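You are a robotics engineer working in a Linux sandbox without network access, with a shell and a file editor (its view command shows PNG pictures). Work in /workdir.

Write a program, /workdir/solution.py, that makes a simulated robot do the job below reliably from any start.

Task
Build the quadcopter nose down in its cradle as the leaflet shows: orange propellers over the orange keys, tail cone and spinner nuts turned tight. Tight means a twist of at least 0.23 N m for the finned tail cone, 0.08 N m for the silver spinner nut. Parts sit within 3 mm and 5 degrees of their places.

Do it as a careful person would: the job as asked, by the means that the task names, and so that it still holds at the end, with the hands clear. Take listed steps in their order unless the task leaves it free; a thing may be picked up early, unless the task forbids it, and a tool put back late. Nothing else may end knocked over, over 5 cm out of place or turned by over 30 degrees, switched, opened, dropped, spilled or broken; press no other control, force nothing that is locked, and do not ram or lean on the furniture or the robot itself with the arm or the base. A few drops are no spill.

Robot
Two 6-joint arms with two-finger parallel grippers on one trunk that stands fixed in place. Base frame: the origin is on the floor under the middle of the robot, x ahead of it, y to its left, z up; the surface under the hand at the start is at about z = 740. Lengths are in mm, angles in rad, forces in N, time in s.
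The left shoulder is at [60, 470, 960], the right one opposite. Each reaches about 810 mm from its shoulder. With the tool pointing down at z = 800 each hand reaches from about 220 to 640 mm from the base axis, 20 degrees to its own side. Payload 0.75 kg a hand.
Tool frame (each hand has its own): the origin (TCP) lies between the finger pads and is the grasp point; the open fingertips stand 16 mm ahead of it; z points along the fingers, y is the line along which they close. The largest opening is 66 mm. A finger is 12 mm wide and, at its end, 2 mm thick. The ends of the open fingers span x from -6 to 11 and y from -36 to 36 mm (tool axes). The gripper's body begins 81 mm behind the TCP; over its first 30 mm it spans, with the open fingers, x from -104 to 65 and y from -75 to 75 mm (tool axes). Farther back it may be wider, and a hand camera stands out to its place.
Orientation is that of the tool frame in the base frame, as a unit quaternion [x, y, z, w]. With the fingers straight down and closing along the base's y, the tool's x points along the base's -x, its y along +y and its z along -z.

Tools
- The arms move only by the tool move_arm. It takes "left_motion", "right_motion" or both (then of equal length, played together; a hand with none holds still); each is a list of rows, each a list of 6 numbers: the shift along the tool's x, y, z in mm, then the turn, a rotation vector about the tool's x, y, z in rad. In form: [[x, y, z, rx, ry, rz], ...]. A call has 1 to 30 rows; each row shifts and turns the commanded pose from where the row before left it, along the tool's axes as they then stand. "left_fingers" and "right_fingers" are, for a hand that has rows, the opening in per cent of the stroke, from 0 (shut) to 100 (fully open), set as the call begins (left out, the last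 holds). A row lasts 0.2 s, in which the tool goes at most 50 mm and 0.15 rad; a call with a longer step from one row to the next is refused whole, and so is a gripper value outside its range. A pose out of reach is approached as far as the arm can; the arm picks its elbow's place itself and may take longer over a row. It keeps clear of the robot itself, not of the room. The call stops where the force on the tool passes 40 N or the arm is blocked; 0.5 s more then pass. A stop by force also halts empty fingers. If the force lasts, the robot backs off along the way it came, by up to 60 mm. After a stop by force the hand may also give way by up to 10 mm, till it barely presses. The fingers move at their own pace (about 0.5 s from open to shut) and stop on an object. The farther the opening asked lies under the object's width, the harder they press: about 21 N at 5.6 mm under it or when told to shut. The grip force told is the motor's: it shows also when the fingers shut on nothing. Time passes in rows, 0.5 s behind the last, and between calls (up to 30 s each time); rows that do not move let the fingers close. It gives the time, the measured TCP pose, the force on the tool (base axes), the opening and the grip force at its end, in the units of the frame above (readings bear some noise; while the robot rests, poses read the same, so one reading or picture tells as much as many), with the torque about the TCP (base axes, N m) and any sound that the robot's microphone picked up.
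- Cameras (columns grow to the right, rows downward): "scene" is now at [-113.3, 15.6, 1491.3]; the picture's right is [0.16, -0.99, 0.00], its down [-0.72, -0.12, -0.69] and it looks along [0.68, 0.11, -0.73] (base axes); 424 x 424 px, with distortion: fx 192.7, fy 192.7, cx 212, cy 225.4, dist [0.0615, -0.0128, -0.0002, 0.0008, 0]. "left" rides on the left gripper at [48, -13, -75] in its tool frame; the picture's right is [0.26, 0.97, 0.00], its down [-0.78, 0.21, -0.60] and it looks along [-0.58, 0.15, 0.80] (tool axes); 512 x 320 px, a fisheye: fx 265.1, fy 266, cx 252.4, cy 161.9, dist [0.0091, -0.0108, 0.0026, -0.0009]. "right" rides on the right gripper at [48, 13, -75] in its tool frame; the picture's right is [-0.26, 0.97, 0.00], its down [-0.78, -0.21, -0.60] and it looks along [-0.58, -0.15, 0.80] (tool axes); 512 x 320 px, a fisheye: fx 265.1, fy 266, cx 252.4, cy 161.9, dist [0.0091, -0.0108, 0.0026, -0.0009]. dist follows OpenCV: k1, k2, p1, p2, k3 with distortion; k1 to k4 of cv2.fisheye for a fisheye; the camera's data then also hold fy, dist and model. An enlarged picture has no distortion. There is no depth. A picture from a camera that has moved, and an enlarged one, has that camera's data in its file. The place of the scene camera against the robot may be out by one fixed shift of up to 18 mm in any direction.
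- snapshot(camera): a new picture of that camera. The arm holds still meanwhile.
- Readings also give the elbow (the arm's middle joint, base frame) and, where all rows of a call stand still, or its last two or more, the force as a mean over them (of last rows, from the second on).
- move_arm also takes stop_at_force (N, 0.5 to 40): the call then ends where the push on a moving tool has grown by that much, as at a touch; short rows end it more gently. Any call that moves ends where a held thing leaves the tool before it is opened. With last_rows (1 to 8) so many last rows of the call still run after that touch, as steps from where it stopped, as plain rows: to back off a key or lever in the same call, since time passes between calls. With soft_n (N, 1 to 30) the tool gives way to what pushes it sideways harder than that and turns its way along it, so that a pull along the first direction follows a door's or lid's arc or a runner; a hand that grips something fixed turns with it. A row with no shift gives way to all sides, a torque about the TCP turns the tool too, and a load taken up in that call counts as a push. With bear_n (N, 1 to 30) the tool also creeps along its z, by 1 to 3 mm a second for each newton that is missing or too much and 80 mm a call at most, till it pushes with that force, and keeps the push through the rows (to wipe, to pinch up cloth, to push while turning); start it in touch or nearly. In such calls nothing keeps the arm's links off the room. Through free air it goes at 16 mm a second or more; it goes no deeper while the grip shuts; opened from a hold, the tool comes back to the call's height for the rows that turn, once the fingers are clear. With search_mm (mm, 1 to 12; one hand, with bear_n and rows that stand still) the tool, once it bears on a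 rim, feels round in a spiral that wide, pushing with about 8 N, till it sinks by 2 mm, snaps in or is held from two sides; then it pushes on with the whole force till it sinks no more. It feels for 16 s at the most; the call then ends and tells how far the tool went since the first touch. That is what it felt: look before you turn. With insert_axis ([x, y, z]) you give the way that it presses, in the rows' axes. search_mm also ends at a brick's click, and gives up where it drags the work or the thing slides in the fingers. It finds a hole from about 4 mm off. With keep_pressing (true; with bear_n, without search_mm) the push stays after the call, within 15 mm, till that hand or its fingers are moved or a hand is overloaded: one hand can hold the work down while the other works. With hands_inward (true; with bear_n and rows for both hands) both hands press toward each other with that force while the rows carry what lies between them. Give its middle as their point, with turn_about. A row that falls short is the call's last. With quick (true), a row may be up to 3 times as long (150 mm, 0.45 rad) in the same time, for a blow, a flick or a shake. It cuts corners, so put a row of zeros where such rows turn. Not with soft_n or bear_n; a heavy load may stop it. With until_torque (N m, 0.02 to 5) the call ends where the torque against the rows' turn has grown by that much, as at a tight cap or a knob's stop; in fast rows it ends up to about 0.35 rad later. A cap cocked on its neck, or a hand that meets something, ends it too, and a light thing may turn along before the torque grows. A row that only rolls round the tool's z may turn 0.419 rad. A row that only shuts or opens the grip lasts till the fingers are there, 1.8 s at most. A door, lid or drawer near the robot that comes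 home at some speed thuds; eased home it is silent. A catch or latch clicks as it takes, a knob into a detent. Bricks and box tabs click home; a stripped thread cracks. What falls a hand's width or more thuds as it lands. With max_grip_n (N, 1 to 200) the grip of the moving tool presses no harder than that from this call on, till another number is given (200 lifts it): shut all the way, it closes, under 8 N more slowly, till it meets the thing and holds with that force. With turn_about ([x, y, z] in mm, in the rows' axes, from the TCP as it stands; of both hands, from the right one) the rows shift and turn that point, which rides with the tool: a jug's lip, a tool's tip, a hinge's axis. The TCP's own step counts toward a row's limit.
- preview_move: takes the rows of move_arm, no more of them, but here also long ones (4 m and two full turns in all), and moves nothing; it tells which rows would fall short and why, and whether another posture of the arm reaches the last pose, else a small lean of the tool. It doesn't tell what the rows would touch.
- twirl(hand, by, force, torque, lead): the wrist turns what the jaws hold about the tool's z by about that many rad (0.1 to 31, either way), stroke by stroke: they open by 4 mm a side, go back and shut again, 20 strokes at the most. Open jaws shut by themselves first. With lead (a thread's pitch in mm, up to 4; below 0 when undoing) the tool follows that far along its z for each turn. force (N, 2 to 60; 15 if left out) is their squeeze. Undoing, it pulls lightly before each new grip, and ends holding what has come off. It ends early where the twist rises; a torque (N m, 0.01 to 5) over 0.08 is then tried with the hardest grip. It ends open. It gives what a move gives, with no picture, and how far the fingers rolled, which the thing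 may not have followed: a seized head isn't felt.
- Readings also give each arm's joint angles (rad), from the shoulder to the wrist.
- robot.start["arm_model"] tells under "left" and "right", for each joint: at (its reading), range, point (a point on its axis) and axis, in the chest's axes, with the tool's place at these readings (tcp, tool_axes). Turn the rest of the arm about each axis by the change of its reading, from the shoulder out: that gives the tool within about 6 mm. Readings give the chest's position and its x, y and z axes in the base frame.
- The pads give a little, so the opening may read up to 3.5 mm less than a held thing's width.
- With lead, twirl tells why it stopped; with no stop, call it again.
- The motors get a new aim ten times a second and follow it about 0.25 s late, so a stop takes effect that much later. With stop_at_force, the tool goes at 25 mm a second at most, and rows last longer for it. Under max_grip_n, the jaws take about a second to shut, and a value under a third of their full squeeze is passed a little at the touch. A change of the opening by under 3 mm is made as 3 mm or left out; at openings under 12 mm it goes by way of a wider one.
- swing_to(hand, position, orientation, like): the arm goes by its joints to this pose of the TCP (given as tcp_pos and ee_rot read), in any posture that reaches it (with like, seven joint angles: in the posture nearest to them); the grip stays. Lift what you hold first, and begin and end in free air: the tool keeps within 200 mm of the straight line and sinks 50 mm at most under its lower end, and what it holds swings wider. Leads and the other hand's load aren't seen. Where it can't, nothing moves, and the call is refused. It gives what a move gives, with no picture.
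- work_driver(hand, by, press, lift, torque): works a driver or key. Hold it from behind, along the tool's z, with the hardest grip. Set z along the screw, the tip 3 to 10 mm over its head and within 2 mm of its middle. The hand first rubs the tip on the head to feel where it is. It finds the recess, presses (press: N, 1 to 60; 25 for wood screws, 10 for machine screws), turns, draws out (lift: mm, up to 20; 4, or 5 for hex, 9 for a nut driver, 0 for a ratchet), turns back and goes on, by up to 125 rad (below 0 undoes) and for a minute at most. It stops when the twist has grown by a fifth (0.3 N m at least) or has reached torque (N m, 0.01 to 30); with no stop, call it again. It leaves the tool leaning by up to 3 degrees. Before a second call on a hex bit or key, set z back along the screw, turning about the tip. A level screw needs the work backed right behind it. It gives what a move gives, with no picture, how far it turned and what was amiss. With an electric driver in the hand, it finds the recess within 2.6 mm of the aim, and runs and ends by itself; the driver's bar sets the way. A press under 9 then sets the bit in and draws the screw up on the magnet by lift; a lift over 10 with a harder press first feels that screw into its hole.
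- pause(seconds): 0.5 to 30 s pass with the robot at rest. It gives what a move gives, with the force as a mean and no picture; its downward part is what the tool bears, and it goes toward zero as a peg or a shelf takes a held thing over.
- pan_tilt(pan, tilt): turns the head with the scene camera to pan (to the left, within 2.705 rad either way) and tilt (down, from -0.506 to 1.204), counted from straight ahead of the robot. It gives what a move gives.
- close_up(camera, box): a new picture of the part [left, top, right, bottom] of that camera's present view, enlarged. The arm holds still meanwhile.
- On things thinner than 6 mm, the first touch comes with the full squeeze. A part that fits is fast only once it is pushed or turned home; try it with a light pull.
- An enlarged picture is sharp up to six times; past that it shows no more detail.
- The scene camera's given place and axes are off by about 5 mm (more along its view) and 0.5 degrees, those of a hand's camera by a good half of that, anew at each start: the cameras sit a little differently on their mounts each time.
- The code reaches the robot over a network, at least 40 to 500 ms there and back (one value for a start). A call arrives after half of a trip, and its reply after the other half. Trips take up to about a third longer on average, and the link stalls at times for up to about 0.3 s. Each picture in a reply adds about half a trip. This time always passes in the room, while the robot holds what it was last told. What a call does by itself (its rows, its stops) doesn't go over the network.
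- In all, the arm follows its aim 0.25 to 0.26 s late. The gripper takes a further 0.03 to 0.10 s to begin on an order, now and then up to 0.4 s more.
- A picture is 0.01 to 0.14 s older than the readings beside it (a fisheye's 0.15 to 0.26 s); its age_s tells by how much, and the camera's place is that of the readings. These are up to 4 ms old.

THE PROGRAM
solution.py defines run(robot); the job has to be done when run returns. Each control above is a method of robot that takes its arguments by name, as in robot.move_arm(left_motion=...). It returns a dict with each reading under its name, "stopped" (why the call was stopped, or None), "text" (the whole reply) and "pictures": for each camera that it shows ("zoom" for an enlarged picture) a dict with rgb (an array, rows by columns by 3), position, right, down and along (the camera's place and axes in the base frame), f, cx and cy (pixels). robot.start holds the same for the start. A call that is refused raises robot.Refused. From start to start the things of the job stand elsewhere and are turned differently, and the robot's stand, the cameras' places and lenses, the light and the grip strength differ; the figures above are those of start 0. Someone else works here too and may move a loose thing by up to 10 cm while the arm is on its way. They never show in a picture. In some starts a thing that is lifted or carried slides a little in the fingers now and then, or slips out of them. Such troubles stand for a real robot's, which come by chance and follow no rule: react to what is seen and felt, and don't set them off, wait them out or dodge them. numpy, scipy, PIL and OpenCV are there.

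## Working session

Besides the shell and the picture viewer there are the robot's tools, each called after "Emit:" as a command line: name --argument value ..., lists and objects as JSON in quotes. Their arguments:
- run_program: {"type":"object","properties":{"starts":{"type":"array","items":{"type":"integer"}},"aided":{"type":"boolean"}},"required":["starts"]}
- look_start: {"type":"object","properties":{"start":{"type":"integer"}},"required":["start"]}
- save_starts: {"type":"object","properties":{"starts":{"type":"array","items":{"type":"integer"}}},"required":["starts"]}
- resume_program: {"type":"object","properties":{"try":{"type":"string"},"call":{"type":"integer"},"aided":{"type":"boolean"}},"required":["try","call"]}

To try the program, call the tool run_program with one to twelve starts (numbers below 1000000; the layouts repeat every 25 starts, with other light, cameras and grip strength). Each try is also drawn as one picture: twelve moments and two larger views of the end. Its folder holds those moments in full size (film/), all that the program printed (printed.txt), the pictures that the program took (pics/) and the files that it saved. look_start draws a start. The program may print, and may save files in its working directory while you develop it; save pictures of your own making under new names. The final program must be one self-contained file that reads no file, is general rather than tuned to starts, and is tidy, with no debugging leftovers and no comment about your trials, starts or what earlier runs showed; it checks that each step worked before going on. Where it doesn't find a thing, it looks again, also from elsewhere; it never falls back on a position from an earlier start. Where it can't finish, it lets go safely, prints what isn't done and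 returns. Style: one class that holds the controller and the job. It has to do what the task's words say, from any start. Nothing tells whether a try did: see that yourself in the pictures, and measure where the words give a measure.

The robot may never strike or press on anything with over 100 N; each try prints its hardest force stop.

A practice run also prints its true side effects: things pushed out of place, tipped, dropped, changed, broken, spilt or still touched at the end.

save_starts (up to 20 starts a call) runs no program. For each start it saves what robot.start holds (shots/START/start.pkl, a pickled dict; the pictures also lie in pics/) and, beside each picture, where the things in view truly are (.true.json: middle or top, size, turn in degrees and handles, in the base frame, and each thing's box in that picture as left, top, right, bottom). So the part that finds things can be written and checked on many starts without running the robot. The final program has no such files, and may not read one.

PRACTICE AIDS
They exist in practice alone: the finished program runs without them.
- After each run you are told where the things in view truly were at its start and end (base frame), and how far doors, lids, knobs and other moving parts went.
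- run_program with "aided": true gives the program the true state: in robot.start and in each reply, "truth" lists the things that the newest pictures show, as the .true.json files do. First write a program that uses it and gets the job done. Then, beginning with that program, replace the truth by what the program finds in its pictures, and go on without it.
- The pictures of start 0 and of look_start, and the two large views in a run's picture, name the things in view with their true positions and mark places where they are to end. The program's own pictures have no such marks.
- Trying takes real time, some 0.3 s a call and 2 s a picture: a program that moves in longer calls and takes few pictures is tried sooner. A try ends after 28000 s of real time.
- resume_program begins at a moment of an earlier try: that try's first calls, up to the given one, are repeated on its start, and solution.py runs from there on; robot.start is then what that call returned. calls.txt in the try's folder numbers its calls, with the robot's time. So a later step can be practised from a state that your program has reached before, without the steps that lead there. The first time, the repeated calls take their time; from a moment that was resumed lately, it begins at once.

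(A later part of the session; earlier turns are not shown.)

```bash
cd /workdir; cat src/i_handle.py src/c_zkinds.py
```

```text
    # ---- handling

    def reach(self, arm, T, opening=None):
        """Travels to a pose of the tool; the other arm makes way if need be."""
        goal, other = inverse(arm.hand, T), self.other(arm)
        body = gather(self.bodies(other))
        if other.held is None and self.clearance(arm, goal[None], body, 30, STROKE, self.load(arm), floor=0) < 30:
            self.park(other)
        for care in CARES:
            if self.travel(arm, goal, opening, care):
                return
            if other.held is None:
                self.park(other)
        raise Setback(f"the {arm.hand} arm finds no way")

    def grip(self, arm, thing, turn, number):
        """Closes in on the part under the eye of the hand's camera, and shuts the fingers on it."""
        grasps = grasps_of(thing.kind)
        grasp, width = grasps.poses[turn, number], grasps.widths[number]
        point = np.array([PAD_X, 0, FINGERTIP - grasps.depths[number]])
        planned = self.where(thing) @ grasp
        self.reach(arm, planned @ shift(0, 0, -45), min(width + SPARE, STROKE))
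        for back in (16, 0):
            if self.look(arm.camera, thing, slack=spread(4, 6)) is False and back:
                thing.sure = False
                raise Setback(f"the {thing.kind} is not where it was")
            if len(KINDS[thing.kind].turns) > 12:      # a round part shows no heading
                thing.pose = thing.pose @ pose(rz(gap(self.where(thing), planned @ inv(grasp))[5]))
            if stride(gap(planned, self.where(thing) @ grasp) * (1, 1, 1, 0.2, 0.2, 0.2)) > 8:
                raise Setback(f"the {thing.kind} has moved")
            self.slide(arm, self.where(thing) @ grasp @ shift(0, 0, -back))
        self.settle(arm, self.where(thing) @ grasp, point, 1.0, tries=3)
        self.set_fingers(arm, 0)
        self.say('grip', thing.kind, 'width', width, arm.opening, gap(self.where(thing) @ grasp, self.where(arm)) * (1, 1, 1, 57, 57, 57))  # DEV
        if not -5.5 < arm.opening - width < 4:
            self.set_fingers(arm, min(max(width, arm.opening) + SPARE, STROKE))
            thing.sure = False
            raise Setback(f"the fingers missed the {thing.kind}")
        arm.contact, arm.loose = point, grasps.costs[number] >= LOOSE

    def take_along(self, arm, thing):
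        """From now on the part rides with the hand, the point where it is gripped midway between the fingers."""
        self.attach(thing, arm)
        arm.held, arm.grip_width, contact = thing, arm.opening, apply(inv(thing.pose), arm.contact)
        A = adjoint(pose(thing.pose[:3, :3].T, contact))
        self.loosen(thing, A @ spread((0.7, 2, 0.7), (2, 3, 2)) @ A.T)

    @staticmethod
    def slip(arm):
        """How the held part may have slid and swivelled in the fingers."""
        A = adjoint(inv(arm.held.pose) @ pose(p=arm.contact))
        return A @ spread((3, 1.5, 3), (7, 10, 7) if arm.loose else (3, 10, 3)) @ A.T

    @staticmethod
    def check_grip(arm):
        if arm.opening < arm.grip_width - 3:
            raise Setback(f"the {arm.held.kind} has slipped out")

    def check_hold(self, arm):
        """Makes sure that the part is still between the fingers, and sees how."""
        self.check_grip(arm)
        return self.look(arm.camera, arm.held, slack=self.slip(arm))

    def let_go(self, arm):
        self.attach(arm.held, None)
        self.loosen(arm.held, spread(1, 2))
        arm.held = None
        self.set_fingers(arm, min(arm.grip_width + SPARE, STROKE))

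    def back_off(self, arm, by=45):
        self.slide(arm, self.where(arm) @ shift(0, 0, -by), 12)

    def lift(self, arm):
        """Takes the hand straight up; from under something, it first goes aside."""
        start, obstacles, best = self.where(arm), self.obstacles(arm), -np.inf
        for aside in np.vstack([0 * Z, *(circle(far, 0, 16) for far in (25, 55, 90))]):
            way = np.vstack([np.linspace(5 * Z, 5 * Z + aside, 10), np.linspace(aside + 10 * Z, aside + LIFT * Z, 8)])
            q = inverse(arm.hand, pose(p=way) @ start)
            if np.isfinite(self.strain(arm, q, GIVE)).all():
                spare = self.clearance(arm, q, obstacles, 4, arm.opening, self.load(arm))
                straight = not aside.any() and spare.min() > min(spare[0], 2) - 1
                worth = np.inf if straight else spare.min() + spare.mean() - 0.004 * np.linalg.norm(aside)
                if worth > best:
                    best, corners = worth, way[[0, 9, -1] if aside.any() else [-1]]
                if straight:
                    break
        for corner in corners if best > -np.inf else ():
            self.slide(arm, pose(p=corner) @ start, 10 if best == np.inf else 5)

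    def lower(self, arm, point, level, patience=6.5):
        """Lowers a point that rides with the tool to a level, unless it lags behind the aim by `patience`."""
        height, lag = apply(self.where(arm), point)[2] - level, 0
        while height > 1 and lag < patience:
            by = np.clip(height, 2, 3)
            self.nudge(arm, -by * Z, 1 + int(by / 2.5))
            before, height = height, apply(self.where(arm), point)[2] - level
            lag = max(0, 0.9 * lag + by - (before - height))
        self.say(f'   lower left {height:.1f} lag {lag:.1f}')  # DEV

    def pick(self, thing, side, turn, number):
        arm = self.arms[side]
        self.grip(arm, thing, turn, number)
        self.take_along(arm, thing)
        self.lift(arm)
        self.check_hold(arm)

    def put_down(self, arm, place):
        thing = arm.held
        self.reach(arm, shift(0, 0, LIFT) @ place @ inv(thing.pose))
        self.check_hold(arm)
        self.slide(arm, shift(0, 0, 6) @ place @ inv(thing.pose), 6)
        lowest = apply(self.where(thing), thing.shape.corners)[:, 2].argmin()
        self.lower(arm, apply(thing.pose, thing.shape.corners[lowest]), apply(place, thing.shape.corners)[:, 2].min() - 0.7, 4)
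        self.let_go(arm)
        self.back_off(arm)
        thing.sure = bool(self.look(arm.camera, thing, slack=spread(4, 6), least=0.6))

    def hand_over(self, giver, plan):
        taker, thing = self.other(giver), giver.held
        self.reach(giver, forward(giver.hand, plan.posture))
        self.check_hold(giver)
        if self.inspect(thing, [taker], taker, 1.0, slack=self.slip(giver)) is False:
            raise Setback(f"the {thing.kind} is not seen in the hand")
        self.grip(taker, thing, plan.turn, plan.number)
        self.take_along(taker, thing)
        giver.held = None
        self.set_fingers(giver, min(giver.grip_width + SPARE, STROKE))
        self.back_off(giver)
        self.look(giver.camera, thing, slack=self.slip(taker))
        self.check_hold(taker)

    def holder(self, thing):
        return next((arm for arm in self.arms if arm.held is thing), None)

    def pick_for(self, thing, final, relay):
        """Picks the part up with the grasp from which the whole way costs least, given each grasp's `final` cost."""
        grasps = grasps_of(thing.kind)
        rough = self.pick_costs(thing, lax=True) + np.minimum(final, final.min() + 5)[:, None]
        arm = self.arms[rough.min((1, 2)).argmin()] if np.isfinite(rough).any() else self.nearest_arm(self.middle(thing))
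        if self.inspect(thing, [arm], within=1.0, slack=spread(4, 6)) is False:
            thing.sure = False
            raise Setback(f"the {thing.kind} is not where it was")
        self.weigh_down(thing)
        picks = self.pick_costs(thing)
        if picks.min() > 5:
            picks = self.pick_costs(thing, lax=True)
        if np.isinf(picks.min()):
            raise Setback(f"no hand gets at the {thing.kind}")
        picks += self.rng.uniform(0, 0.2 + 0.5 * self.setbacks, picks.shape)
        totals = picks + final[:, None]
        for side, arm in enumerate(self.arms):
            order = np.argsort(picks[side].min(0))
            for number in order[:9:2] if totals.min() > picks[side].min() + final[1 - side].min() + 3 else ():
                turn = picks[side, :, number].argmin()
                if np.isfinite(picks[side, turn, number]):
                    swap = self.exchange(arm, thing, grasps.poses[turn, number], grasps.widths[number], final[1 - side])
                    totals[side, turn, number] = min(totals[side, turn, number], picks[side, turn, number] + swap.cost + 2)
        if totals.min() > picks.min() + final.min() + 8:
            totals = np.minimum(totals, picks + np.minimum(relay().costs, 50)[:, None])
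        self.say('pick_for', thing.kind, picks.min((1, 2)), final.min(1), totals.min((1, 2)))  # DEV
        self.pick(thing, *np.unravel_index(totals.argmin(), totals.shape))

    def swap_hands(self, arm, costs):
        """Plans the best handover, given the costs of each arm's grasps; if none leads on, any that changes the grasp."""
        thing, onward = arm.held, costs[self.arms.index(self.other(arm))]
        swap = self.exchange(arm, thing, inv(thing.pose), arm.grip_width, onward)
        if np.isinf(swap.cost):
            swap = self.exchange(arm, thing, inv(thing.pose), arm.grip_width, self.rng.uniform(15, 17, len(onward)))
        return swap

    def fetch(self, thing, seat):
        """Gets the part into a hand that can fit it as it holds it; by way of the other hand or the table, if need be.

        Gives the arm, and turns the seat the way round that suits it."""
        final = self.seat_costs(thing, seat)
        if np.isinf(final.min()):
            raise Setback(f"no hand reaches the seat of the {thing.kind}")
        relay = functools.cache(lambda: self.relay(thing, final, self.obstacles(but=[thing])))
        for tried in range(8):
            if self.holder(thing) is None:
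                self.pick_for(thing, final, relay)
            arm = self.holder(thing)
            cost, spin = self.best_spin(arm, seat)
            self.say('fetch', arm.hand, cost, arm.loose)  # DEV
            if cost < final.min() + 5 + 2 * tried and not arm.loose:
                seat.pose = seat.pose @ spin
                return arm
            swap = self.swap_hands(arm, final)
            cost, place = self.best_place(arm, relay()) if swap.cost > final.min() + 8 else (np.inf, None)
            self.say('  swap', swap.cost, 'relay', cost)  # DEV
            if cost < swap.cost:
                self.put_down(arm, place)
            elif np.isfinite(swap.cost):
                self.hand_over(arm, swap)
        raise Setback(f"no way is found to hold the {thing.kind} for its seat")

    def move_aside(self, thing, obstacles):
        """Puts the part where it will be well to hand among those obstacles."""
        self.say('move_aside', thing.kind, self.middle(thing))  # DEV
        relay = self.relay(thing, np.tile(np.where(grasps_of(thing.kind).costs < LOOSE, 0, 4), (2, 1)), obstacles)
        if self.holder(thing) is None:
            self.pick_for(thing, np.minimum(relay.costs, 50), lambda: relay)
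        for _ in range(4):
            arm = self.holder(thing)
            cost, place = self.best_place(arm, relay)
            if np.isfinite(cost):
                return self.put_down(arm, place)
            if np.isfinite((swap := self.swap_hands(arm, relay.costs)).cost):
                self.hand_over(arm, swap)
        raise Setback(f"no place is found for the {thing.kind}")

# ---------------------------------------------------------------- how the parts are held and where they go

PAD_X, FINGERTIP = 3.1, 16.0      # the middle of the fingertips in the tool's axes
SPARE = 12.0      # by how much the fingers open wider than the part
LOOSE = 1.5      # the cost of a grasp that will do to carry a part, but not to fit it


def pinches(point, headings, width, depth, cost=0.0, tilts=48, frame=np.eye(3)):
    """Grasps that close level, along each heading, on a point `depth` behind the fingertips, from all round."""
    turns = frame @ rz(np.asarray(headings, float) - np.pi / 2)[:, None] @ ry(np.arange(tilts) * 2 * np.pi / tilts)
    return [(T, width, cost, depth) for T in (pose(turns, point) @ shift(-PAD_X, 0, depth - FINGERTIP)).reshape(-1, 4, 4)]


def pokes(point):
    """Poses in which the lowest edge of the shut fingertips touches the point from above."""
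    tilts = np.radians([-60, -45, -30, -15, 15, 30, 45, 60])
    edges = pose(p=np.outer(4.9 * np.sign(tilts), X) + (PAD_X, 0, FINGERTIP))
    return (pose(rz(EVERY_WAY)[:, None] @ ry(np.pi - tilts), point) @ inv(edges)).reshape(-1, 4, 4)


def kind(model, turns=1, grasps=(), **more):
    """`turns` is the part's symmetry; the grasps are those of one sector."""
    return SimpleNamespace(**{"model": model, "turns": pose(rz(np.arange(turns) * 2 * np.pi / turns)), "grasps": grasps,
                              "swivel": np.pi, "pitch": 0, "play": 0, **more})


def play(point, mm, degrees):
    """The covariance of a pose that is loose about a point."""
    A = adjoint(pose(p=point))
    return A @ spread(mm, degrees) @ A.T


ACROSS = (np.pi / 2, -np.pi / 2)

# weight: its centre; rests: which of its directions may point down on the table, and stable: how many of these do
# for putting it down; lead: the point that enters first; stroke: how far above its seat that is; drop: how far above
# it the part may be let go; hover: the height above the mouth from which it comes; spins: how many ways round it fits;
# top: where to push it home; pitch: of its thread
KINDS = {
    "cradle": kind((cradle_model,), 2, rests=[-Z]),
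    "fuselage": kind((fuselage_model,), 2,
                     [g for z in (-16, -32, -70, -108) for g in pinches((0, 0, z), EVERY_WAY[:12], 56, 12, tilts=24)],
                     weight=(0, 0, -80), rests=[Z, Y, (0.7, 0.7, 0), (-0.7, 0.7, 0)], stable=1, lead=(0, 0, -101), stroke=28,
                     drop=2, hover=85, spins=2, top=(15, 15, 0), play=play((0, 0, -85), (0.2, 0.2, 0.4), 0.7)),
    "wing": kind((wing_model,), 1,
                 [g for x in (-66, -58, -48, -38, -28) for g in pinches((x, 0, -18), ACROSS, 9, 3)]
                 + pinches((0, 0, 7), EVERY_WAY, 28.8, 6, 1.4, 24) + pinches((0, 0, -8), EVERY_WAY, 27.6, 6, LOOSE, 24)
                 + [g for x, z, width in ((-34, -17.3, 32), (-55, -21, 39.5))
                    for g in pinches((x, 0, z), ACROSS, width, 3, LOOSE, frame=ry(-0.167) @ rx(np.pi / 2))],
                 weight=(-20, 0, -5), rests=[(-0.092, 0.996, 0), (-0.092, -0.996, 0), (0.15, 0, -0.989)], stable=2,
                 lead=(-84.5, 0, -50.2), stroke=50.2, drop=32, hover=15, spins=1, top=(-81, 0, 0),
                 play=play((-84, 0, -25), 0.4, (0.6, 0.6, 2))),
    "pack": kind((pack_model,), 4,
                 [g for z in (12, 31, 49, 56) for g in pinches((0, 0, z), [0], 30.4, 5) + pinches((0, 0, z), [np.pi / 4], 39.7, 4, LOOSE)],
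                 weight=(0, 0, 30), rests=[-Z, X, Z], stable=3, lead=(0, 0, 0), stroke=70, drop=35, hover=20, spins=4, top=(0, 0, 61.3)),
    "controller": kind((controller_model,), 4,
                       pinches((0, 0, 20), [0], 27.6, 4) + pinches((0, 0, 9.5), EVERY_WAY[:6], 46, 3, LOOSE),
                       weight=(0, 0, 10), rests=[-Z, Z], stable=1, lead=(0, 0, 0), stroke=8.3, drop=0, hover=20, spins=4, top=(0, 0, 25.6)),
    "cone": kind((cone_model,), 4,
                 pinches((0, 0, 14), EVERY_WAY[:6], 55.5, 7) + pinches((0, 0, 22), EVERY_WAY[:6], 53, 6, 0.8)
                 + pinches((35, 0, 59), ACROSS, 3, 3, LOOSE),
                 weight=(0, 0, 25), rests=[-Z, (1, 1, -0.12)], stable=1, lead=(0, 0, 0), stroke=17.5, drop=3, hover=20, spins=24,
                 top=(0, 0, 55), pitch=12),
    **{colour + " propeller": kind((propeller_model, colour, hand), 2,
                                   pinches((0, 0, 3.4), [np.pi / 2], 13.7, 3) + pinches((0, 0, 6), [np.pi / 2], 13.7, 3, 1.2),
                                   weight=(0, 0, 3), rests=[-Z, Z], stable=1, lead=(0, 0, 0), stroke=14.3, drop=5, hover=20,
                                   spins=24, top=(0, 0, 6))
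       for colour, hand in (("orange", 1), ("white", -1))},
    "nut": kind((nut_model,), 24, pinches((0, 0, 6), [0], 16, 3) + pinches((0, 0, 8), [0], 16, 3, 0.5),
                weight=(0, 0, 7), rests=[-Z, X], stable=1, lead=(0, 0, 0), stroke=7.1, drop=4.8, hover=20, spins=24, top=(0, 0, 5),
                pitch=0.8),
    "tray": kind((tray_model,), 2, rests=[-Z]),
    "rack": kind((rack_model,), rests=[-Z]),
    "leaflet": kind((leaflet_model,), rests=[-Z], swivel=0.4),
    "bin": kind((bin_model,), rests=[-Z], swivel=0.4),
    "spool": kind((spool_model,), 24, rests=[-Z]),
    "post": kind((post_model,))}

# Grasps for turning a nut, from above or aslant, with the share of their arcs that counts.
NUT_GRASPS = [(pose(ry(np.pi + tilt) @ rz(roll), (0, 0, 7.5)) @ shift(-PAD_X, 0, 3 - FINGERTIP), (1 - 0.3 * abs(tilt)) * (0.7 if roll else 1))
              for tilt in np.radians([0, 10, 20, 30, 36, *range(42, 73, 3)]) for tilt in {tilt, -tilt}
              for roll in ((0, 0.09, -0.09) if abs(tilt) > 0.7 else (0,))]
NUT_OPENING = 24.0

# What there is to find, in the order of the search: how many, and which tint they have over what share of them.
STOCK = {"leaflet": (1, "pale", 0.5), "cradle": (1, "grey", 0.3), "rack": (1, "grey", 0.7), "tray": (1, "grey", 0.6),
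         "bin": (1, "blue", 0.5), "spool": (1, "dark", 0.4),
         "fuselage": (1, "dark", 0.6), "pack": (1, "green", 0.15), "controller": (1, "blue", 0.4), "cone": (1, "dark", 0.7),
         "wing": (4, "dark", 0.45), "orange propeller": (2, "orange", 0.45), "white propeller": (2, "white", 0.35),
         "nut": (4, "shiny", 0.08)}
PARTS = [name for name in STOCK if KINDS[name].grasps]
STEPS = {"fuselage": 2, "wing": 3, "pack": 4, "controller": 5, "cone": 6, "orange propeller": 7, "white propeller": 7,
         "nut": 8}      # as on the leaflet


def table_spots(pitch, reach):
    """A grid of the places (x, y) that lie within that reach of a shoulder."""
    spots = np.mgrid[205:60 + reach:pitch, 20 - reach:reach - 20:pitch].reshape(2, -1).T
    return spots[cdist(spots, [shoulder(hand)[:2] for hand in HANDS]).min(1) < reach]


def resting(name, down):
    """The pose of a part that rests on z = 0 with that direction down, and its middle over the origin."""
    shape, R = shape_of(*KINDS[name].model), aim(0, -np.asarray(down), (1, 0.001, 0.001))[:3, :3].T
    return pose(R, np.r_[-R[:2] @ shape.middle, -(shape.corners @ R[2]).min()])


@functools.cache
def grasps_of(name):
    """All grasps of a part that leave it room between the fingers, as arrays (turns, grasps of a sector)."""
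    part = KINDS[name]
    poses, widths, costs, depths = map(np.array, zip(*part.grasps))
    body, fits = gather([(shape_of(*part.model), np.eye(4))]), np.ones(len(poses), bool)
    for width in np.unique(widths):
        i = widths == width
        fits[i] = ((room(fingers_shape(round(width + 3)), poses[i], body, 1) > 0.4)
                   & (np.minimum(*(room(shape_of(palm_model, side), poses[i], body, 5) for side in (1, -1))) > 4))
        for back in (0, 12, 24, 40):
            fits[i] &= room(fingers_shape(round(min(width + SPARE, STROKE))), poses[i] @ shift(0, 0, -back), body, 3) > 2
    return SimpleNamespace(poses=part.turns[:, None] @ poses[fits], widths=widths[fits], costs=costs[fits], depths=depths[fits])
```

```bash
cd /workdir; cat src/e_estimate.py src/f_see.py; cat dev/harness.py
```

```text
# ---------------------------------------------------------------- the controller and the job

SAG = np.array([0, 2.6, 3.6, 9.0, 9.0, 9.0]) * 1e-3         # how far a joint stays off its aim, per N m of weight
FRICTION = np.array([4.8, 10.5, 7.5, 3.6, 2.6, 5.0]) * 1e-3     # and by its friction
PLAY = spread(0.25, 0.05)
LIFT = 50.0
CARES = (1, 1, 0.6, 0.3)      # the shares of the usual clearance with which a way is sought
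GIVE = 0.08      # by how much a joint may pass the limits that plans keep to
Setback = RuntimeError      # raised where a step did not work out


class Builder:
    """Builds the quadcopter.

    One Kalman filter holds the errors of the joints' readings and of the cameras' mounts, and the poses of all things.
    Each of these is a node with a pose in its parent's axes, and each picture ties two nodes together."""

    def __init__(self, robot):
        self.robot, self.rng = robot, np.random.default_rng(0)
        self.P, self.nodes, self.things, self.arms = np.zeros((0, 0)), [], [], []
        self.seats, self.setbacks, self.duds, self.hint = [], 0, [], None
        self.table = self.add_node(np.eye(4), spread(0, 0))
        pictures = robot.start["pictures"]
        self.scene = self.add_node(told_pose(pictures["scene"]), spread(11, 0.5), name="scene", lens=pictures["scene"])
        for hand in HANDS:
            arm = self.add_node(np.eye(4), PLAY, hand=hand, held=None, way=[], command=None, read=None, errors=np.zeros(10),
                                leads=np.array([-FRICTION, FRICTION]),
                                error_block=self.add_block(np.diag(np.radians([1.2, 0.7, 0.7, 3.5, 3.5, 3.5,
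                                                                               0.03, 0.05, 0.15, 0.15]) ** 2)))
            self.arms.append(arm)
        self.take_readings(robot.start)
        for arm in self.arms:
            arm.mount = inv(arm.read) @ told_pose(pictures[arm.hand])
            arm.camera = self.add_node(arm.mount, spread(2.5, 0.25), arm, name=arm.hand, lens=pictures[arm.hand])

    # ---- the estimate

    def add_block(self, cov):
        block = slice(len(self.P), len(self.P) + len(cov))
        self.P = np.pad(self.P, (0, len(cov)))
        self.P[block, block] = cov
        return block

    def add_node(self, T, cov, parent=None, **more):
        self.nodes.append(SimpleNamespace(number=len(self.nodes), pose=T, parent=parent, block=self.add_block(cov), **more))
        return self.nodes[-1]

    def add_thing(self, kind, T, cov):
        self.things.append(self.add_node(T, cov, kind=kind, shape=shape_of(*KINDS[kind].model), fitted=False,
                                         sure=False, upright=kind != "pack", moves=0))
        return self.things[-1]

    def say(self, *words):   # DEV
        pass   # DEV

    def named(self, kind):
        return [thing for thing in self.things if thing.kind == kind]

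    def other(self, arm):
        return self.arms[arm is self.arms[0]]

    @staticmethod
    def error_slopes(arm, q):
        """Each joint's reading is off by a constant, and the four in the middle also by the load on them."""
        slopes = np.zeros(np.shape(q) + (10,))
        slopes[..., :6] = np.eye(6)
        slopes[..., range(1, 5), range(6, 10)] = weight_torques(arm.hand, q)[..., 1:5]
        return slopes

    def joints(self, arm):
        """The true joint angles."""
        q = inverse(arm.hand, arm.read)
        return q + self.error_slopes(arm, q) @ arm.errors

    def where(self, node):
        if hasattr(node, "hand"):
            return forward(node.hand, self.joints(node)) @ node.pose
        return node.pose if node.parent is None else self.where(node.parent) @ node.pose

    def slopes(self, node):
        """How the node's pose, in its own axes, follows the filter's state."""
        J = np.zeros((6, len(self.P)))
        if hasattr(node, "hand"):
            q, T = self.joints(node), self.where(node)
            J[:, node.error_block] = (adjoint(pose(T[:3, :3].T)) @ jacobian(node.hand, q, T[:3, 3])
                                      @ self.error_slopes(node, q))
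        elif node.parent is not None:
            J = adjoint(inv(node.pose)) @ self.slopes(node.parent)
        J[:, node.block] += np.eye(6)
        return J

    def relation(self, base, node):
        """The node's pose in the axes of another, and its slopes."""
        T = inv(self.where(base)) @ self.where(node)
        return T, self.slopes(node) - adjoint(inv(T)) @ self.slopes(base)

    def doubt(self, base, node, point=(0, 0, 0)):
        """The covariance, in the base frame's axes, of where a point of the node lies against the other node."""
        J = self.where(node)[:3, :3] @ np.c_[np.eye(3), -skew(point)] @ self.relation(base, node)[1]
        return J @ self.P @ J.T

    def absorb(self, base, node, T, information, pull=np.zeros(6)):
        """Takes in a measurement: the node stands near T in the axes of `base`."""
        total = np.zeros(len(self.P))
        for _ in range(3):
            expected, J = self.relation(base, node)
            A = self.P @ J.T
            gain = A @ np.linalg.inv(np.eye(6) + information @ J @ A)
            change = gain @ (pull + information @ (gap(expected, T) + J @ total)) - total
            total += change
            for each in self.nodes:
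                each.pose = each.pose @ step(change[each.block])
            for arm in self.arms:
                arm.errors = arm.errors + change[arm.error_block]
        self.P -= gain @ information @ A.T
        self.P = (self.P + self.P.T) / 2

    def loosen(self, node, cov):
        self.P[node.block, node.block] += cov

    def reset(self, node, parent, T, cov):
        """Forgets where the node was."""
        node.parent, node.pose = parent, T
        self.P[node.block] = self.P[:, node.block] = 0
        self.loosen(node, cov)

    def attach(self, node, parent):
        """From now on the node rides with `parent`, or with nothing."""
        node.pose, J = (self.where(node), self.slopes(node)) if parent is None else self.relation(parent, node)
        node.parent = parent
        self.P[node.block] = J @ self.P
        self.P[:, node.block] = self.P @ J.T

    def take_readings(self, reply):
        for arm in self.arms:
            before = arm.read
            arm.read = pose(Rotation.from_quat(reply[arm.hand + "_ee_rot"]).as_matrix(), reply[arm.hand + "_tcp_pos"])
            arm.opening, arm.squeeze = float(reply[arm.hand + "_grip_width"]), float(reply[arm.hand + "_gripper_force"])
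            if before is not None:
                kept = np.exp(-max(stride(gap(before, arm.read)) - 0.5, 0) / 120)
                arm.pose = step(kept * gap(np.eye(4), arm.pose))
                self.P[arm.block] *= kept
                self.P[:, arm.block] *= kept
                self.loosen(arm, (1 - kept ** 2) * PLAY)

    # ---- seeing

    def bodies(self, arm, q=None, opening=None):
        """The (shape, pose) of the arm's fingers, palm, forearm and upper arm."""
        T, points, axes = chain(arm.hand, self.joints(arm) if q is None else q)
        return [(fingers_shape(round(max(arm.opening if opening is None else opening, 0))), T),
                (shape_of(palm_model, SIDE[arm.hand]), T),
                (shape_of(link_model, 290, 38), aim(points[2], points[3] - points[2], axes[1])),
                (shape_of(link_model, 330, 50), aim(points[1], points[2] - points[1], axes[1]))]

    def screens(self, camera, but=()):
        """The (shape, pose in the base frame, margin) of all that may hide something from the camera."""
        screens = [(thing.shape, self.where(thing), 0.3) for thing in self.things if thing not in but]
        screens.append((shape_of(stand_model), np.eye(4), 3.0))
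        for arm in (arm for arm in self.arms if arm not in but):
            fingers, *rest = self.bodies(arm)
            screens += [(*fingers, 1.2)] + [(*body, 3.0) for body in rest if camera is not arm.camera]
        return screens

    def close_up(self, camera, corner, side):
        corner = np.clip(corner, 0, np.subtract(camera.lens["rgb"].shape[1::-1], side)).astype(int)
        reply = self.robot.close_up(camera=camera.name, box=[*corner.tolist(), *(corner + side).tolist()])
        picture = make_picture(reply["pictures"]["zoom"])
        if camera.parent is not None:
            camera.parent.read = picture.told @ inv(camera.parent.mount)
        return picture

    def enlarge(self, camera, points, border=6):
        """An enlarged picture that holds the points, or None where they are out of view."""
        lens = camera.lens
        size = np.array(lens["rgb"].shape[1::-1])
        pixels = lens_pixels(lens, apply(inv(self.where(camera)), points))
        low, high = np.maximum(pixels.min(0) - border, 0), np.minimum(pixels.max(0) + border, size)
        if (high - low).min() < 2 * border:
            return None
        side = int(np.clip((high - low).max(), size[0] / 6, size[1]))
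        return self.close_up(camera, (low + high - side) / 2, side)

    def visible(self, camera, points, but=()):
        """Which of the points the camera can see."""
        C, lens = self.where(camera), camera.lens
        pixels = lens_pixels(lens, apply(inv(C), points))
        seen = ((pixels > 0) & (pixels < lens["rgb"].shape[1::-1])).all(1)
        for shape, T, _ in self.screens(camera, but):
            seen[seen] = ~hidden(apply(inv(T), points[seen]), apply(inv(T), C[:3, 3]), shape, -0.3)
        return seen

    def look(self, camera, *things, slack=None, least=0.45):
        """Fits each of the things to a new picture of it; the first may have moved by `slack`.

        Tells whether the first was found, or gives None if it could not be in view."""
        found = []
        for thing in things:
            points, fit = apply(self.where(thing), landmarks(thing.shape)), None
            points = points[self.visible(camera, points, [thing])]
            if len(points) >= 12:
                reach = 2.5 * np.sqrt(np.linalg.eigvalsh(self.doubt(camera, thing, thing.shape.middle))[-1]) + 2
                reach += 0 if slack is None else min(np.sqrt(np.trace(slack[:3, :3])), 12)
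                picture = self.enlarge(camera, (points[:, None] + reach * np.r_[np.eye(3), -np.eye(3)]).reshape(-1, 3))
                fit = picture and self.measure(picture, camera, thing, slack, least)
            found.append(fit)
            slack = None
        return found[0]

    def measure(self, picture, camera, thing, slack, least):
        """Fits one thing to the picture and takes the result in. It also tries whether the thing has moved."""
        expected, J = self.relation(camera, thing)
        cov, noise = J @ self.P @ J.T, fit_noise(picture, thing.shape, expected)
        to_camera = inv(self.where(camera))
        screens = [(shape, to_camera @ T, margin) for shape, T, margin in self.screens(camera, [thing])]
        fit = best_fit(picture, thing.shape, expected, cov + noise, screens, self.rng)
        if fit is None or fit.count < 25:
            return None
        if fit.quality < 0.8 and slack is not None:
            moved = best_fit(picture, thing.shape, expected, cov + noise + slack, screens, self.rng)
            if moved and moved.quality > fit.quality + 0.06 and moved.count > 0.6 * fit.count:
                fit = moved
        self.seen(picture, camera, thing, expected, fit)
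        if fit.quality < least:
            return False
        off = gap(expected, fit.pose)
        fit.surprise = off @ np.linalg.solve(cov + noise, off)
        if fit.surprise > 25:
            self.loosen(thing, 4 * np.outer(off, off) + (0 if slack is None else slack))
        self.take_fit(camera, thing, fit.pose, fit, noise)
        if thing.kind == "pack" and not thing.fitted and (right := label_test(picture, fit.pose, screens)) is not None:
            self.say('label', right)  # DEV
            thing.upright = right
            if not right:
                self.reset(thing, thing.parent, thing.pose @ pose(rx(np.pi), KINDS["pack"].top), spread(1.5, 2))
                fit.surprise = np.inf
        return fit

    def take_fit(self, camera, thing, T, fit, noise):
        soften = np.linalg.inv(np.eye(6) + fit.information @ noise)
        self.absorb(camera, thing, T, soften @ fit.information, soften @ fit.pull)

    def seen(self, *details):   # DEV
        pass   # DEV

    def viewpoints(self, arm, spot, targets, distance, count=2000):
        """Clear postures from which the camera looks at the spot: their costs, their eyes, and the least share that is
        in view of the targets, which are things or sets of points."""
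        rays = unit(self.rng.normal(size=(count, 3)) * (1, 1, 0.8))
        rays[:, 2] = -np.abs(rays[:, 2])
        ranges = distance * np.exp(self.rng.uniform(-0.2, 0.9, count))
        right = unit(np.cross(unit(spot - shoulder(arm.hand)) + 0.6 * self.rng.normal(size=(count, 3)) + Z, rays))
        eyes = spot - rays * ranges[:, None]
        cameras = pose(np.stack([right, np.cross(rays, right), rays], 2) @ rx(self.rng.uniform(-0.38, -0.15, count)), eyes)
        q = inverse(arm.hand, cameras @ inv(arm.mount))
        cost = self.strain(arm, q) + 2 * np.abs(np.log(ranges / distance)) + 0.35 * np.abs(q - self.joints(arm)).max(1)
        i = np.argsort(cost + self.rng.uniform(0, 1, count))[:min(np.isfinite(cost).sum(), 160)]
        margin = self.margin(arm) + 5
        i = i[self.clearance(arm, q[i], self.obstacles(arm), margin, STROKE) >= margin]
        shares = []
        for target in targets:
            points, but = target, [arm]
            if isinstance(target, SimpleNamespace):
                points, but = apply(self.where(target), landmarks(target.shape)), [arm, target]
                for thing in self.things:
                    if thing is not target and thing.fitted:
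                        points = points[distances(thing.shape, apply(inv(self.where(thing)), points), 1) > -0.3]
                points = points[np.argsort(np.linalg.norm(points - spot, axis=1))[:60:3]]
            local = apply(inv(cameras[i]), points).reshape(-1, 3)
            pixels = lens_pixels(arm.camera.lens, local)
            seen = ((pixels > 0) & (pixels < arm.camera.lens["rgb"].shape[1::-1])).all(1)
            seen &= ~hidden(apply(arm.mount, local), arm.mount[:3, 3], fingers_shape(round(STROKE)), 2.0)
            sources, sinks = np.tile(points, (len(i), 1)), np.repeat(eyes[i], len(points), 0)
            for shape, T, _ in self.screens(arm.camera, but):
                seen &= ~hidden(apply(inv(T), sources), apply(inv(T), sinks), shape, -0.3)
            shares.append(seen.reshape(len(i), len(points)).mean(1))
        return q[i], cost[i], eyes[i], np.min(shares, axis=0)

    def watch(self, arms, spot, targets, distance, unlike=(), dip=0.55):
        """Brings a camera to see the targets at the spot, along a ray unlike the given ones. Gives its arm, or None."""
        choices = []
        for arm in arms:
            q, cost, eyes, shares = self.viewpoints(arm, spot, targets, distance)
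            rays = unit(spot - eyes)
            cost += 1.5 * np.abs(rays[:, 2] + dip) - 2.5 * np.log(shares + 0.01)
            for ray in unlike:
                cost += 3 * (rays @ ray) ** 4
            choices += [(cost[i], arm, q[i]) for i in np.argsort(cost)[:3] if shares[i] > 0.2]
        for _, arm, q in sorted(choices, key=lambda choice: choice[0]):
            if self.travel(arm, q, STROKE):
                return arm
        return None

    def inspect(self, thing, arms, base=None, within=1.0, point=None, slack=None, dip=0.55):
        """Looks at the thing from ever new sides, till a point of it is known that well, on its own or against
        `base`, and a view has borne out those before. Tells whether it was found; None if it never was in view."""
        point = thing.shape.middle if point is None else point
        things, rays, fits = [thing] + [base] * (base in self.things), [], []
        while len(rays) < 4 and fits.count(False) < 2:
            spot = apply(self.where(thing), point)
            arm = self.watch(arms, spot, things, 105 + min(thing.shape.radius, 70), rays, dip)
            if arm is None:
                break
            rays.append(unit(spot - self.where(arm.camera)[:3, 3]))
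            fits.append(fit := self.look(arm.camera, *things, slack=slack))
            if (fit and fit.surprise < 14 and fit.quality > 0.6 and thing.upright
                    and np.linalg.eigvalsh(self.doubt(base or arm, thing, point))[-1] < within ** 2):
                break
        return any(fits) if any(fits) or False in fits else None

from core import *
import pickle,os,time,sys,traceback,copy
np.set_printoptions(precision=2,suppress=True,linewidth=200)
class _L:
    def write(s,t):
        with open('log.txt','a') as f: f.write(t)
    def flush(s): pass
LOG=_L() if '/runs/' in os.getcwd() else sys.stdout
def truth_kind(n):
    for k in ('fuselage','wing holder','parts holder','wing','pack','controller','cone','orange propeller','white propeller','nut'):
        if k in n: return k
def truth_pose(t,kind):
    sh=shape_of(*KINDS[kind].model); R=rz(np.radians(t['yaw']))
    if kind=='fuselage' and t['tilt']>170: R=R@rx(np.pi)
    if kind=='wing': R=R@(ry(np.radians(t['tilt'])) if t['tilt']<30 else rx(np.radians(t['tilt'])))
    return pose(R,np.array(t['centre'])-R@sh.middle)
def draw(pic,fit,expected=None,shape=None,label=''):
    im=(255*(pic.rgb[...,::-1]/255.)**0.7).astype(np.uint8)
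    if fit is not None:
        for (u,v),k in zip(project(pic,apply(fit.pose,fit.edges.points))+.5,fit.fits): im[max(int(v),0):int(v)+2,max(int(u),0):int(u)+2]=(0,255,0) if k>0.35 else (0,0,255)
    cv2.putText(im,label,(3,28),0,0.55,(0,255,255),1); return im
class Dev(Builder):
    verbose=1; setbacks=0; duds=[]
    def __init__(s,robot):
        s.log=[]; s.moves=[]; s.n=0; s.calls=0; s.tag=''; s.now=0; os.makedirs('fits',exist_ok=True); super().__init__(robot)
    def say(s,*a): print(f'[{s.now:.0f}s cpu{time.process_time():.0f} c{s.calls}]',*a,flush=True,file=LOG)
    def call(s,name,**k):
        r=super().call(name,**k); s.calls+=1; s.now=r['time']; s.last=r
        odd=[l for l in r['text'].split('\n') if l and not l.startswith(('time:','left_','right_','chest','head pan','left joints allow','right joints allow'))]
        if odd and getattr(s,'texts',1): s.say('   TEXT',' | '.join(odd)[:300])
        return r
    def follow(s,arm,path,*a,**k):
        q0=inverse(arm.hand,arm.read); path=np.array(path); prev=path[-2] if len(path)>1 else s.joints(arm)
        want=path[-1]-s.error_slopes(arm,path[-1])@arm.errors
        r=super().follow(arm,path,*a,**k)
        s.moves.append(dict(hand=arm.hand,q0=q0,want=want,last=path[-1]-prev,cmd=inverse(arm.hand,arm.command),q=inverse(arm.hand,arm.read),held=arm.held and arm.held.kind,tag=s.tag,rows=len(path)))
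        return r
    def route(s,arm,goal,opening,care):
        r=super().route(arm,goal,opening,care)
        if r is None:
            s.last_goal=(arm.hand,goal,opening); ob=s.obstacles(arm)
            s.say('  NO ROUTE',arm.hand,goal,'strain',s.strain(arm,goal,GIVE),'room',s.clearance(arm,np.array([s.joints(arm),goal]),ob,25,opening,s.load(arm)))
        return r
    def close_up(s,camera,*a):
        p=super().close_up(camera,*a); s.calls+=1
        if getattr(s,'keep',0): s.log.append(dict(tag=s.tag,cam=camera.name,pic=dict(rgb=p.rgb,f=p.f,cx=p.centre[0]+.5,cy=p.centre[1]+.5,position=p.told[:3,3],right=p.told[:3,0],down=p.told[:3,1],along=p.told[:3,2]),
                C=s.where(camera),things=[(t.kind,s.where(t)) for t in s.things],arms={a.hand:(s.joints(a),a.opening,s.where(a)) for a in s.arms}))
        return p
    def rated(s,pic,kind,fit,rate,rest): s.__dict__.setdefault('out',[]).append((kind,rate,fit))
    def scanned(s,p):
        im=(255*(p.rgb[...,::-1].clip(0,255)/255.)**.7).astype(np.uint8); out=s.__dict__.pop('out',[]); s.n+=1
        for kind,rate,fit in out:
            for (u,v),k in zip(project(p,apply(fit.pose,fit.edges.points))+.5,fit.fits): im[int(v):int(v)+p.zoom,int(u):int(u)+p.zoom]=((0,255,0) if k>0.35 else (0,0,255)) if hasattr(fit,'taken') else (255,0,255)
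        cv2.imwrite(f'fits/{s.n}.jpg',im); s.say('  scan',s.n,' '.join(('' if hasattr(f,'taken') else '~')+f'{k[:4]} {r:.2f}' for k,r,f in out))
    def compare(s):
        """estimates against the truth seen so far (aided runs)"""
        tr=[(truth_kind(t['name']),np.array(t['centre'])) for t in s.robot.truth.values()]; D=[]
        for t in s.things:
            c=[c-s.middle(t) for k,c in tr if k==t.kind]
            if c: D.append((t.kind,min(c,key=np.linalg.norm)))
        if D:
            off=np.median([d for k,d in D],0); s.say('TRUTH offset',off,'worst',' '.join(f'{k[:4]}{(d-off).round(1)}' for k,d in sorted(D,key=lambda x:-np.linalg.norm(x[1]-off))[:4]))
    def seen(s,pic,camera,thing,expected,fit):
        s.n+=1; d=gap(expected,fit.pose); mv=apply(fit.pose,thing.shape.middle)-apply(expected,thing.shape.middle)
        lab=f'{s.n} {camera.name} {thing.kind} q{fit.quality:.2f} n{fit.count} d{np.hypot(*mv[:2]):.1f}/{mv[2]:.1f} r{np.degrees(np.linalg.norm(d[3:])):.1f}'
        cv2.imwrite(f'fits/{s.n}.jpg',draw(pic,fit,label=lab))
        if s.verbose: s.say('  fit',lab)
    def from_truth(s,truth,kinds=None):
        for t in truth:
            k=truth_kind(t['name'])
            if k in KINDS and (kinds is None or k in kinds): s.add_thing(k,truth_pose(t,k),spread(1.5,3))
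    def spied(s,kind,spot):
        L=[t for t in getattr(s.robot,'latest',()) if kind in t['name'] and np.linalg.norm(np.array(t['centre'])-spot)<30]
        return [(t['centre'],t['yaw']) for t in L]
    def troubled(s,error):
        s.say('SETBACK',repr(error),' < '.join(f'{f.name}:{f.lineno}' for f in traceback.extract_tb(error.__traceback__)[:0:-1])); s.ntr=getattr(s,'ntr',0)+1; s.checkpoint(f't{s.ntr}')
        if s.ntr>getattr(s,'patience',25) or s.setbacks>=getattr(s,'in_row',9): raise KeyError('stop')
    def install(s,seat):
        super().install(seat); s.checkpoint(f's{sum(x.done for x in s.seats)}')
    def dump(s): pickle.dump(s.log,open('log.pkl','wb')); pickle.dump(s.moves,open('moves.pkl','wb'))
    def checkpoint(s,name):
        d={k:v for k,v in vars(s).items() if k not in('robot','log','moves','last')}; shapes=[(t,t.shape) for t in s.things]
        for t in s.things: t.shape=None
        pickle.dump(d,open(f'ck_{name}.pkl','wb'))
        for t,sh in shapes: t.shape=sh
        s.say('CHECKPOINT',name)
    @classmethod
    def resume(cls,robot,path):
        s=cls.__new__(cls); vars(s).update(pickle.load(open(path,'rb'))); s.robot=robot; s.log=[]; s.moves=[]; os.makedirs('fits',exist_ok=True)
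        for t in s.things:
            t.shape=shape_of(*KINDS[t.kind].model); vars(t).setdefault('upright',t.kind!='pack'); vars(t).setdefault('sure',True); vars(t).setdefault('moves',0)
        for a in s.arms: vars(a).setdefault('way',[])
        if not hasattr(s,'table'): s.table=s.add_node(np.eye(4),spread(0,0))
        for k,v in dict(seats=[],hint=None,duds=[],cradle=s.named('cradle')[0] if s.named('cradle') else None).items(): vars(s).setdefault(k,v)
        return s
class Spy:
    def __init__(s,robot): s._r=robot; s.truth={}; s.latest=s._l=(); s.start=robot.start; s.Refused=robot.Refused
    def __getattr__(s,name):
        def call(**k):
            r=getattr(s._r,name)(**k)
            s.latest=r.get('truth') or getattr(s,'_l',()); s._l=s.latest
            for t in r.get('truth') or (): s.truth[t['name'],tuple(np.round(np.array(t['centre'])/4))]=t
            return r
        return call
def guarded(f):
    def run(robot):
        box=[]; robot=Spy(robot)
        try: f(robot,box)
        except Exception:
            print(traceback.format_exc()[-400:]); print(traceback.format_exc(),file=LOG)
            if box: box[0].checkpoint('fail')
        finally:
            if box: box[0].dump()
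    return run
def start0(robot,box):
    b=Dev.resume(robot,'/workdir/runs/010_start0/ck_cal.pkl'); box.append(b)
    for a in b.arms: a.leads=np.array([-FRICTION,FRICTION])
    for t in b.things:
        if t.kind!='cradle': t.pose=shift(11.5,3.5,.4)@t.pose
    b.add_thing('leaflet',pose(rz(.1),(668,160,740)),spread(1,1))
    return b
```

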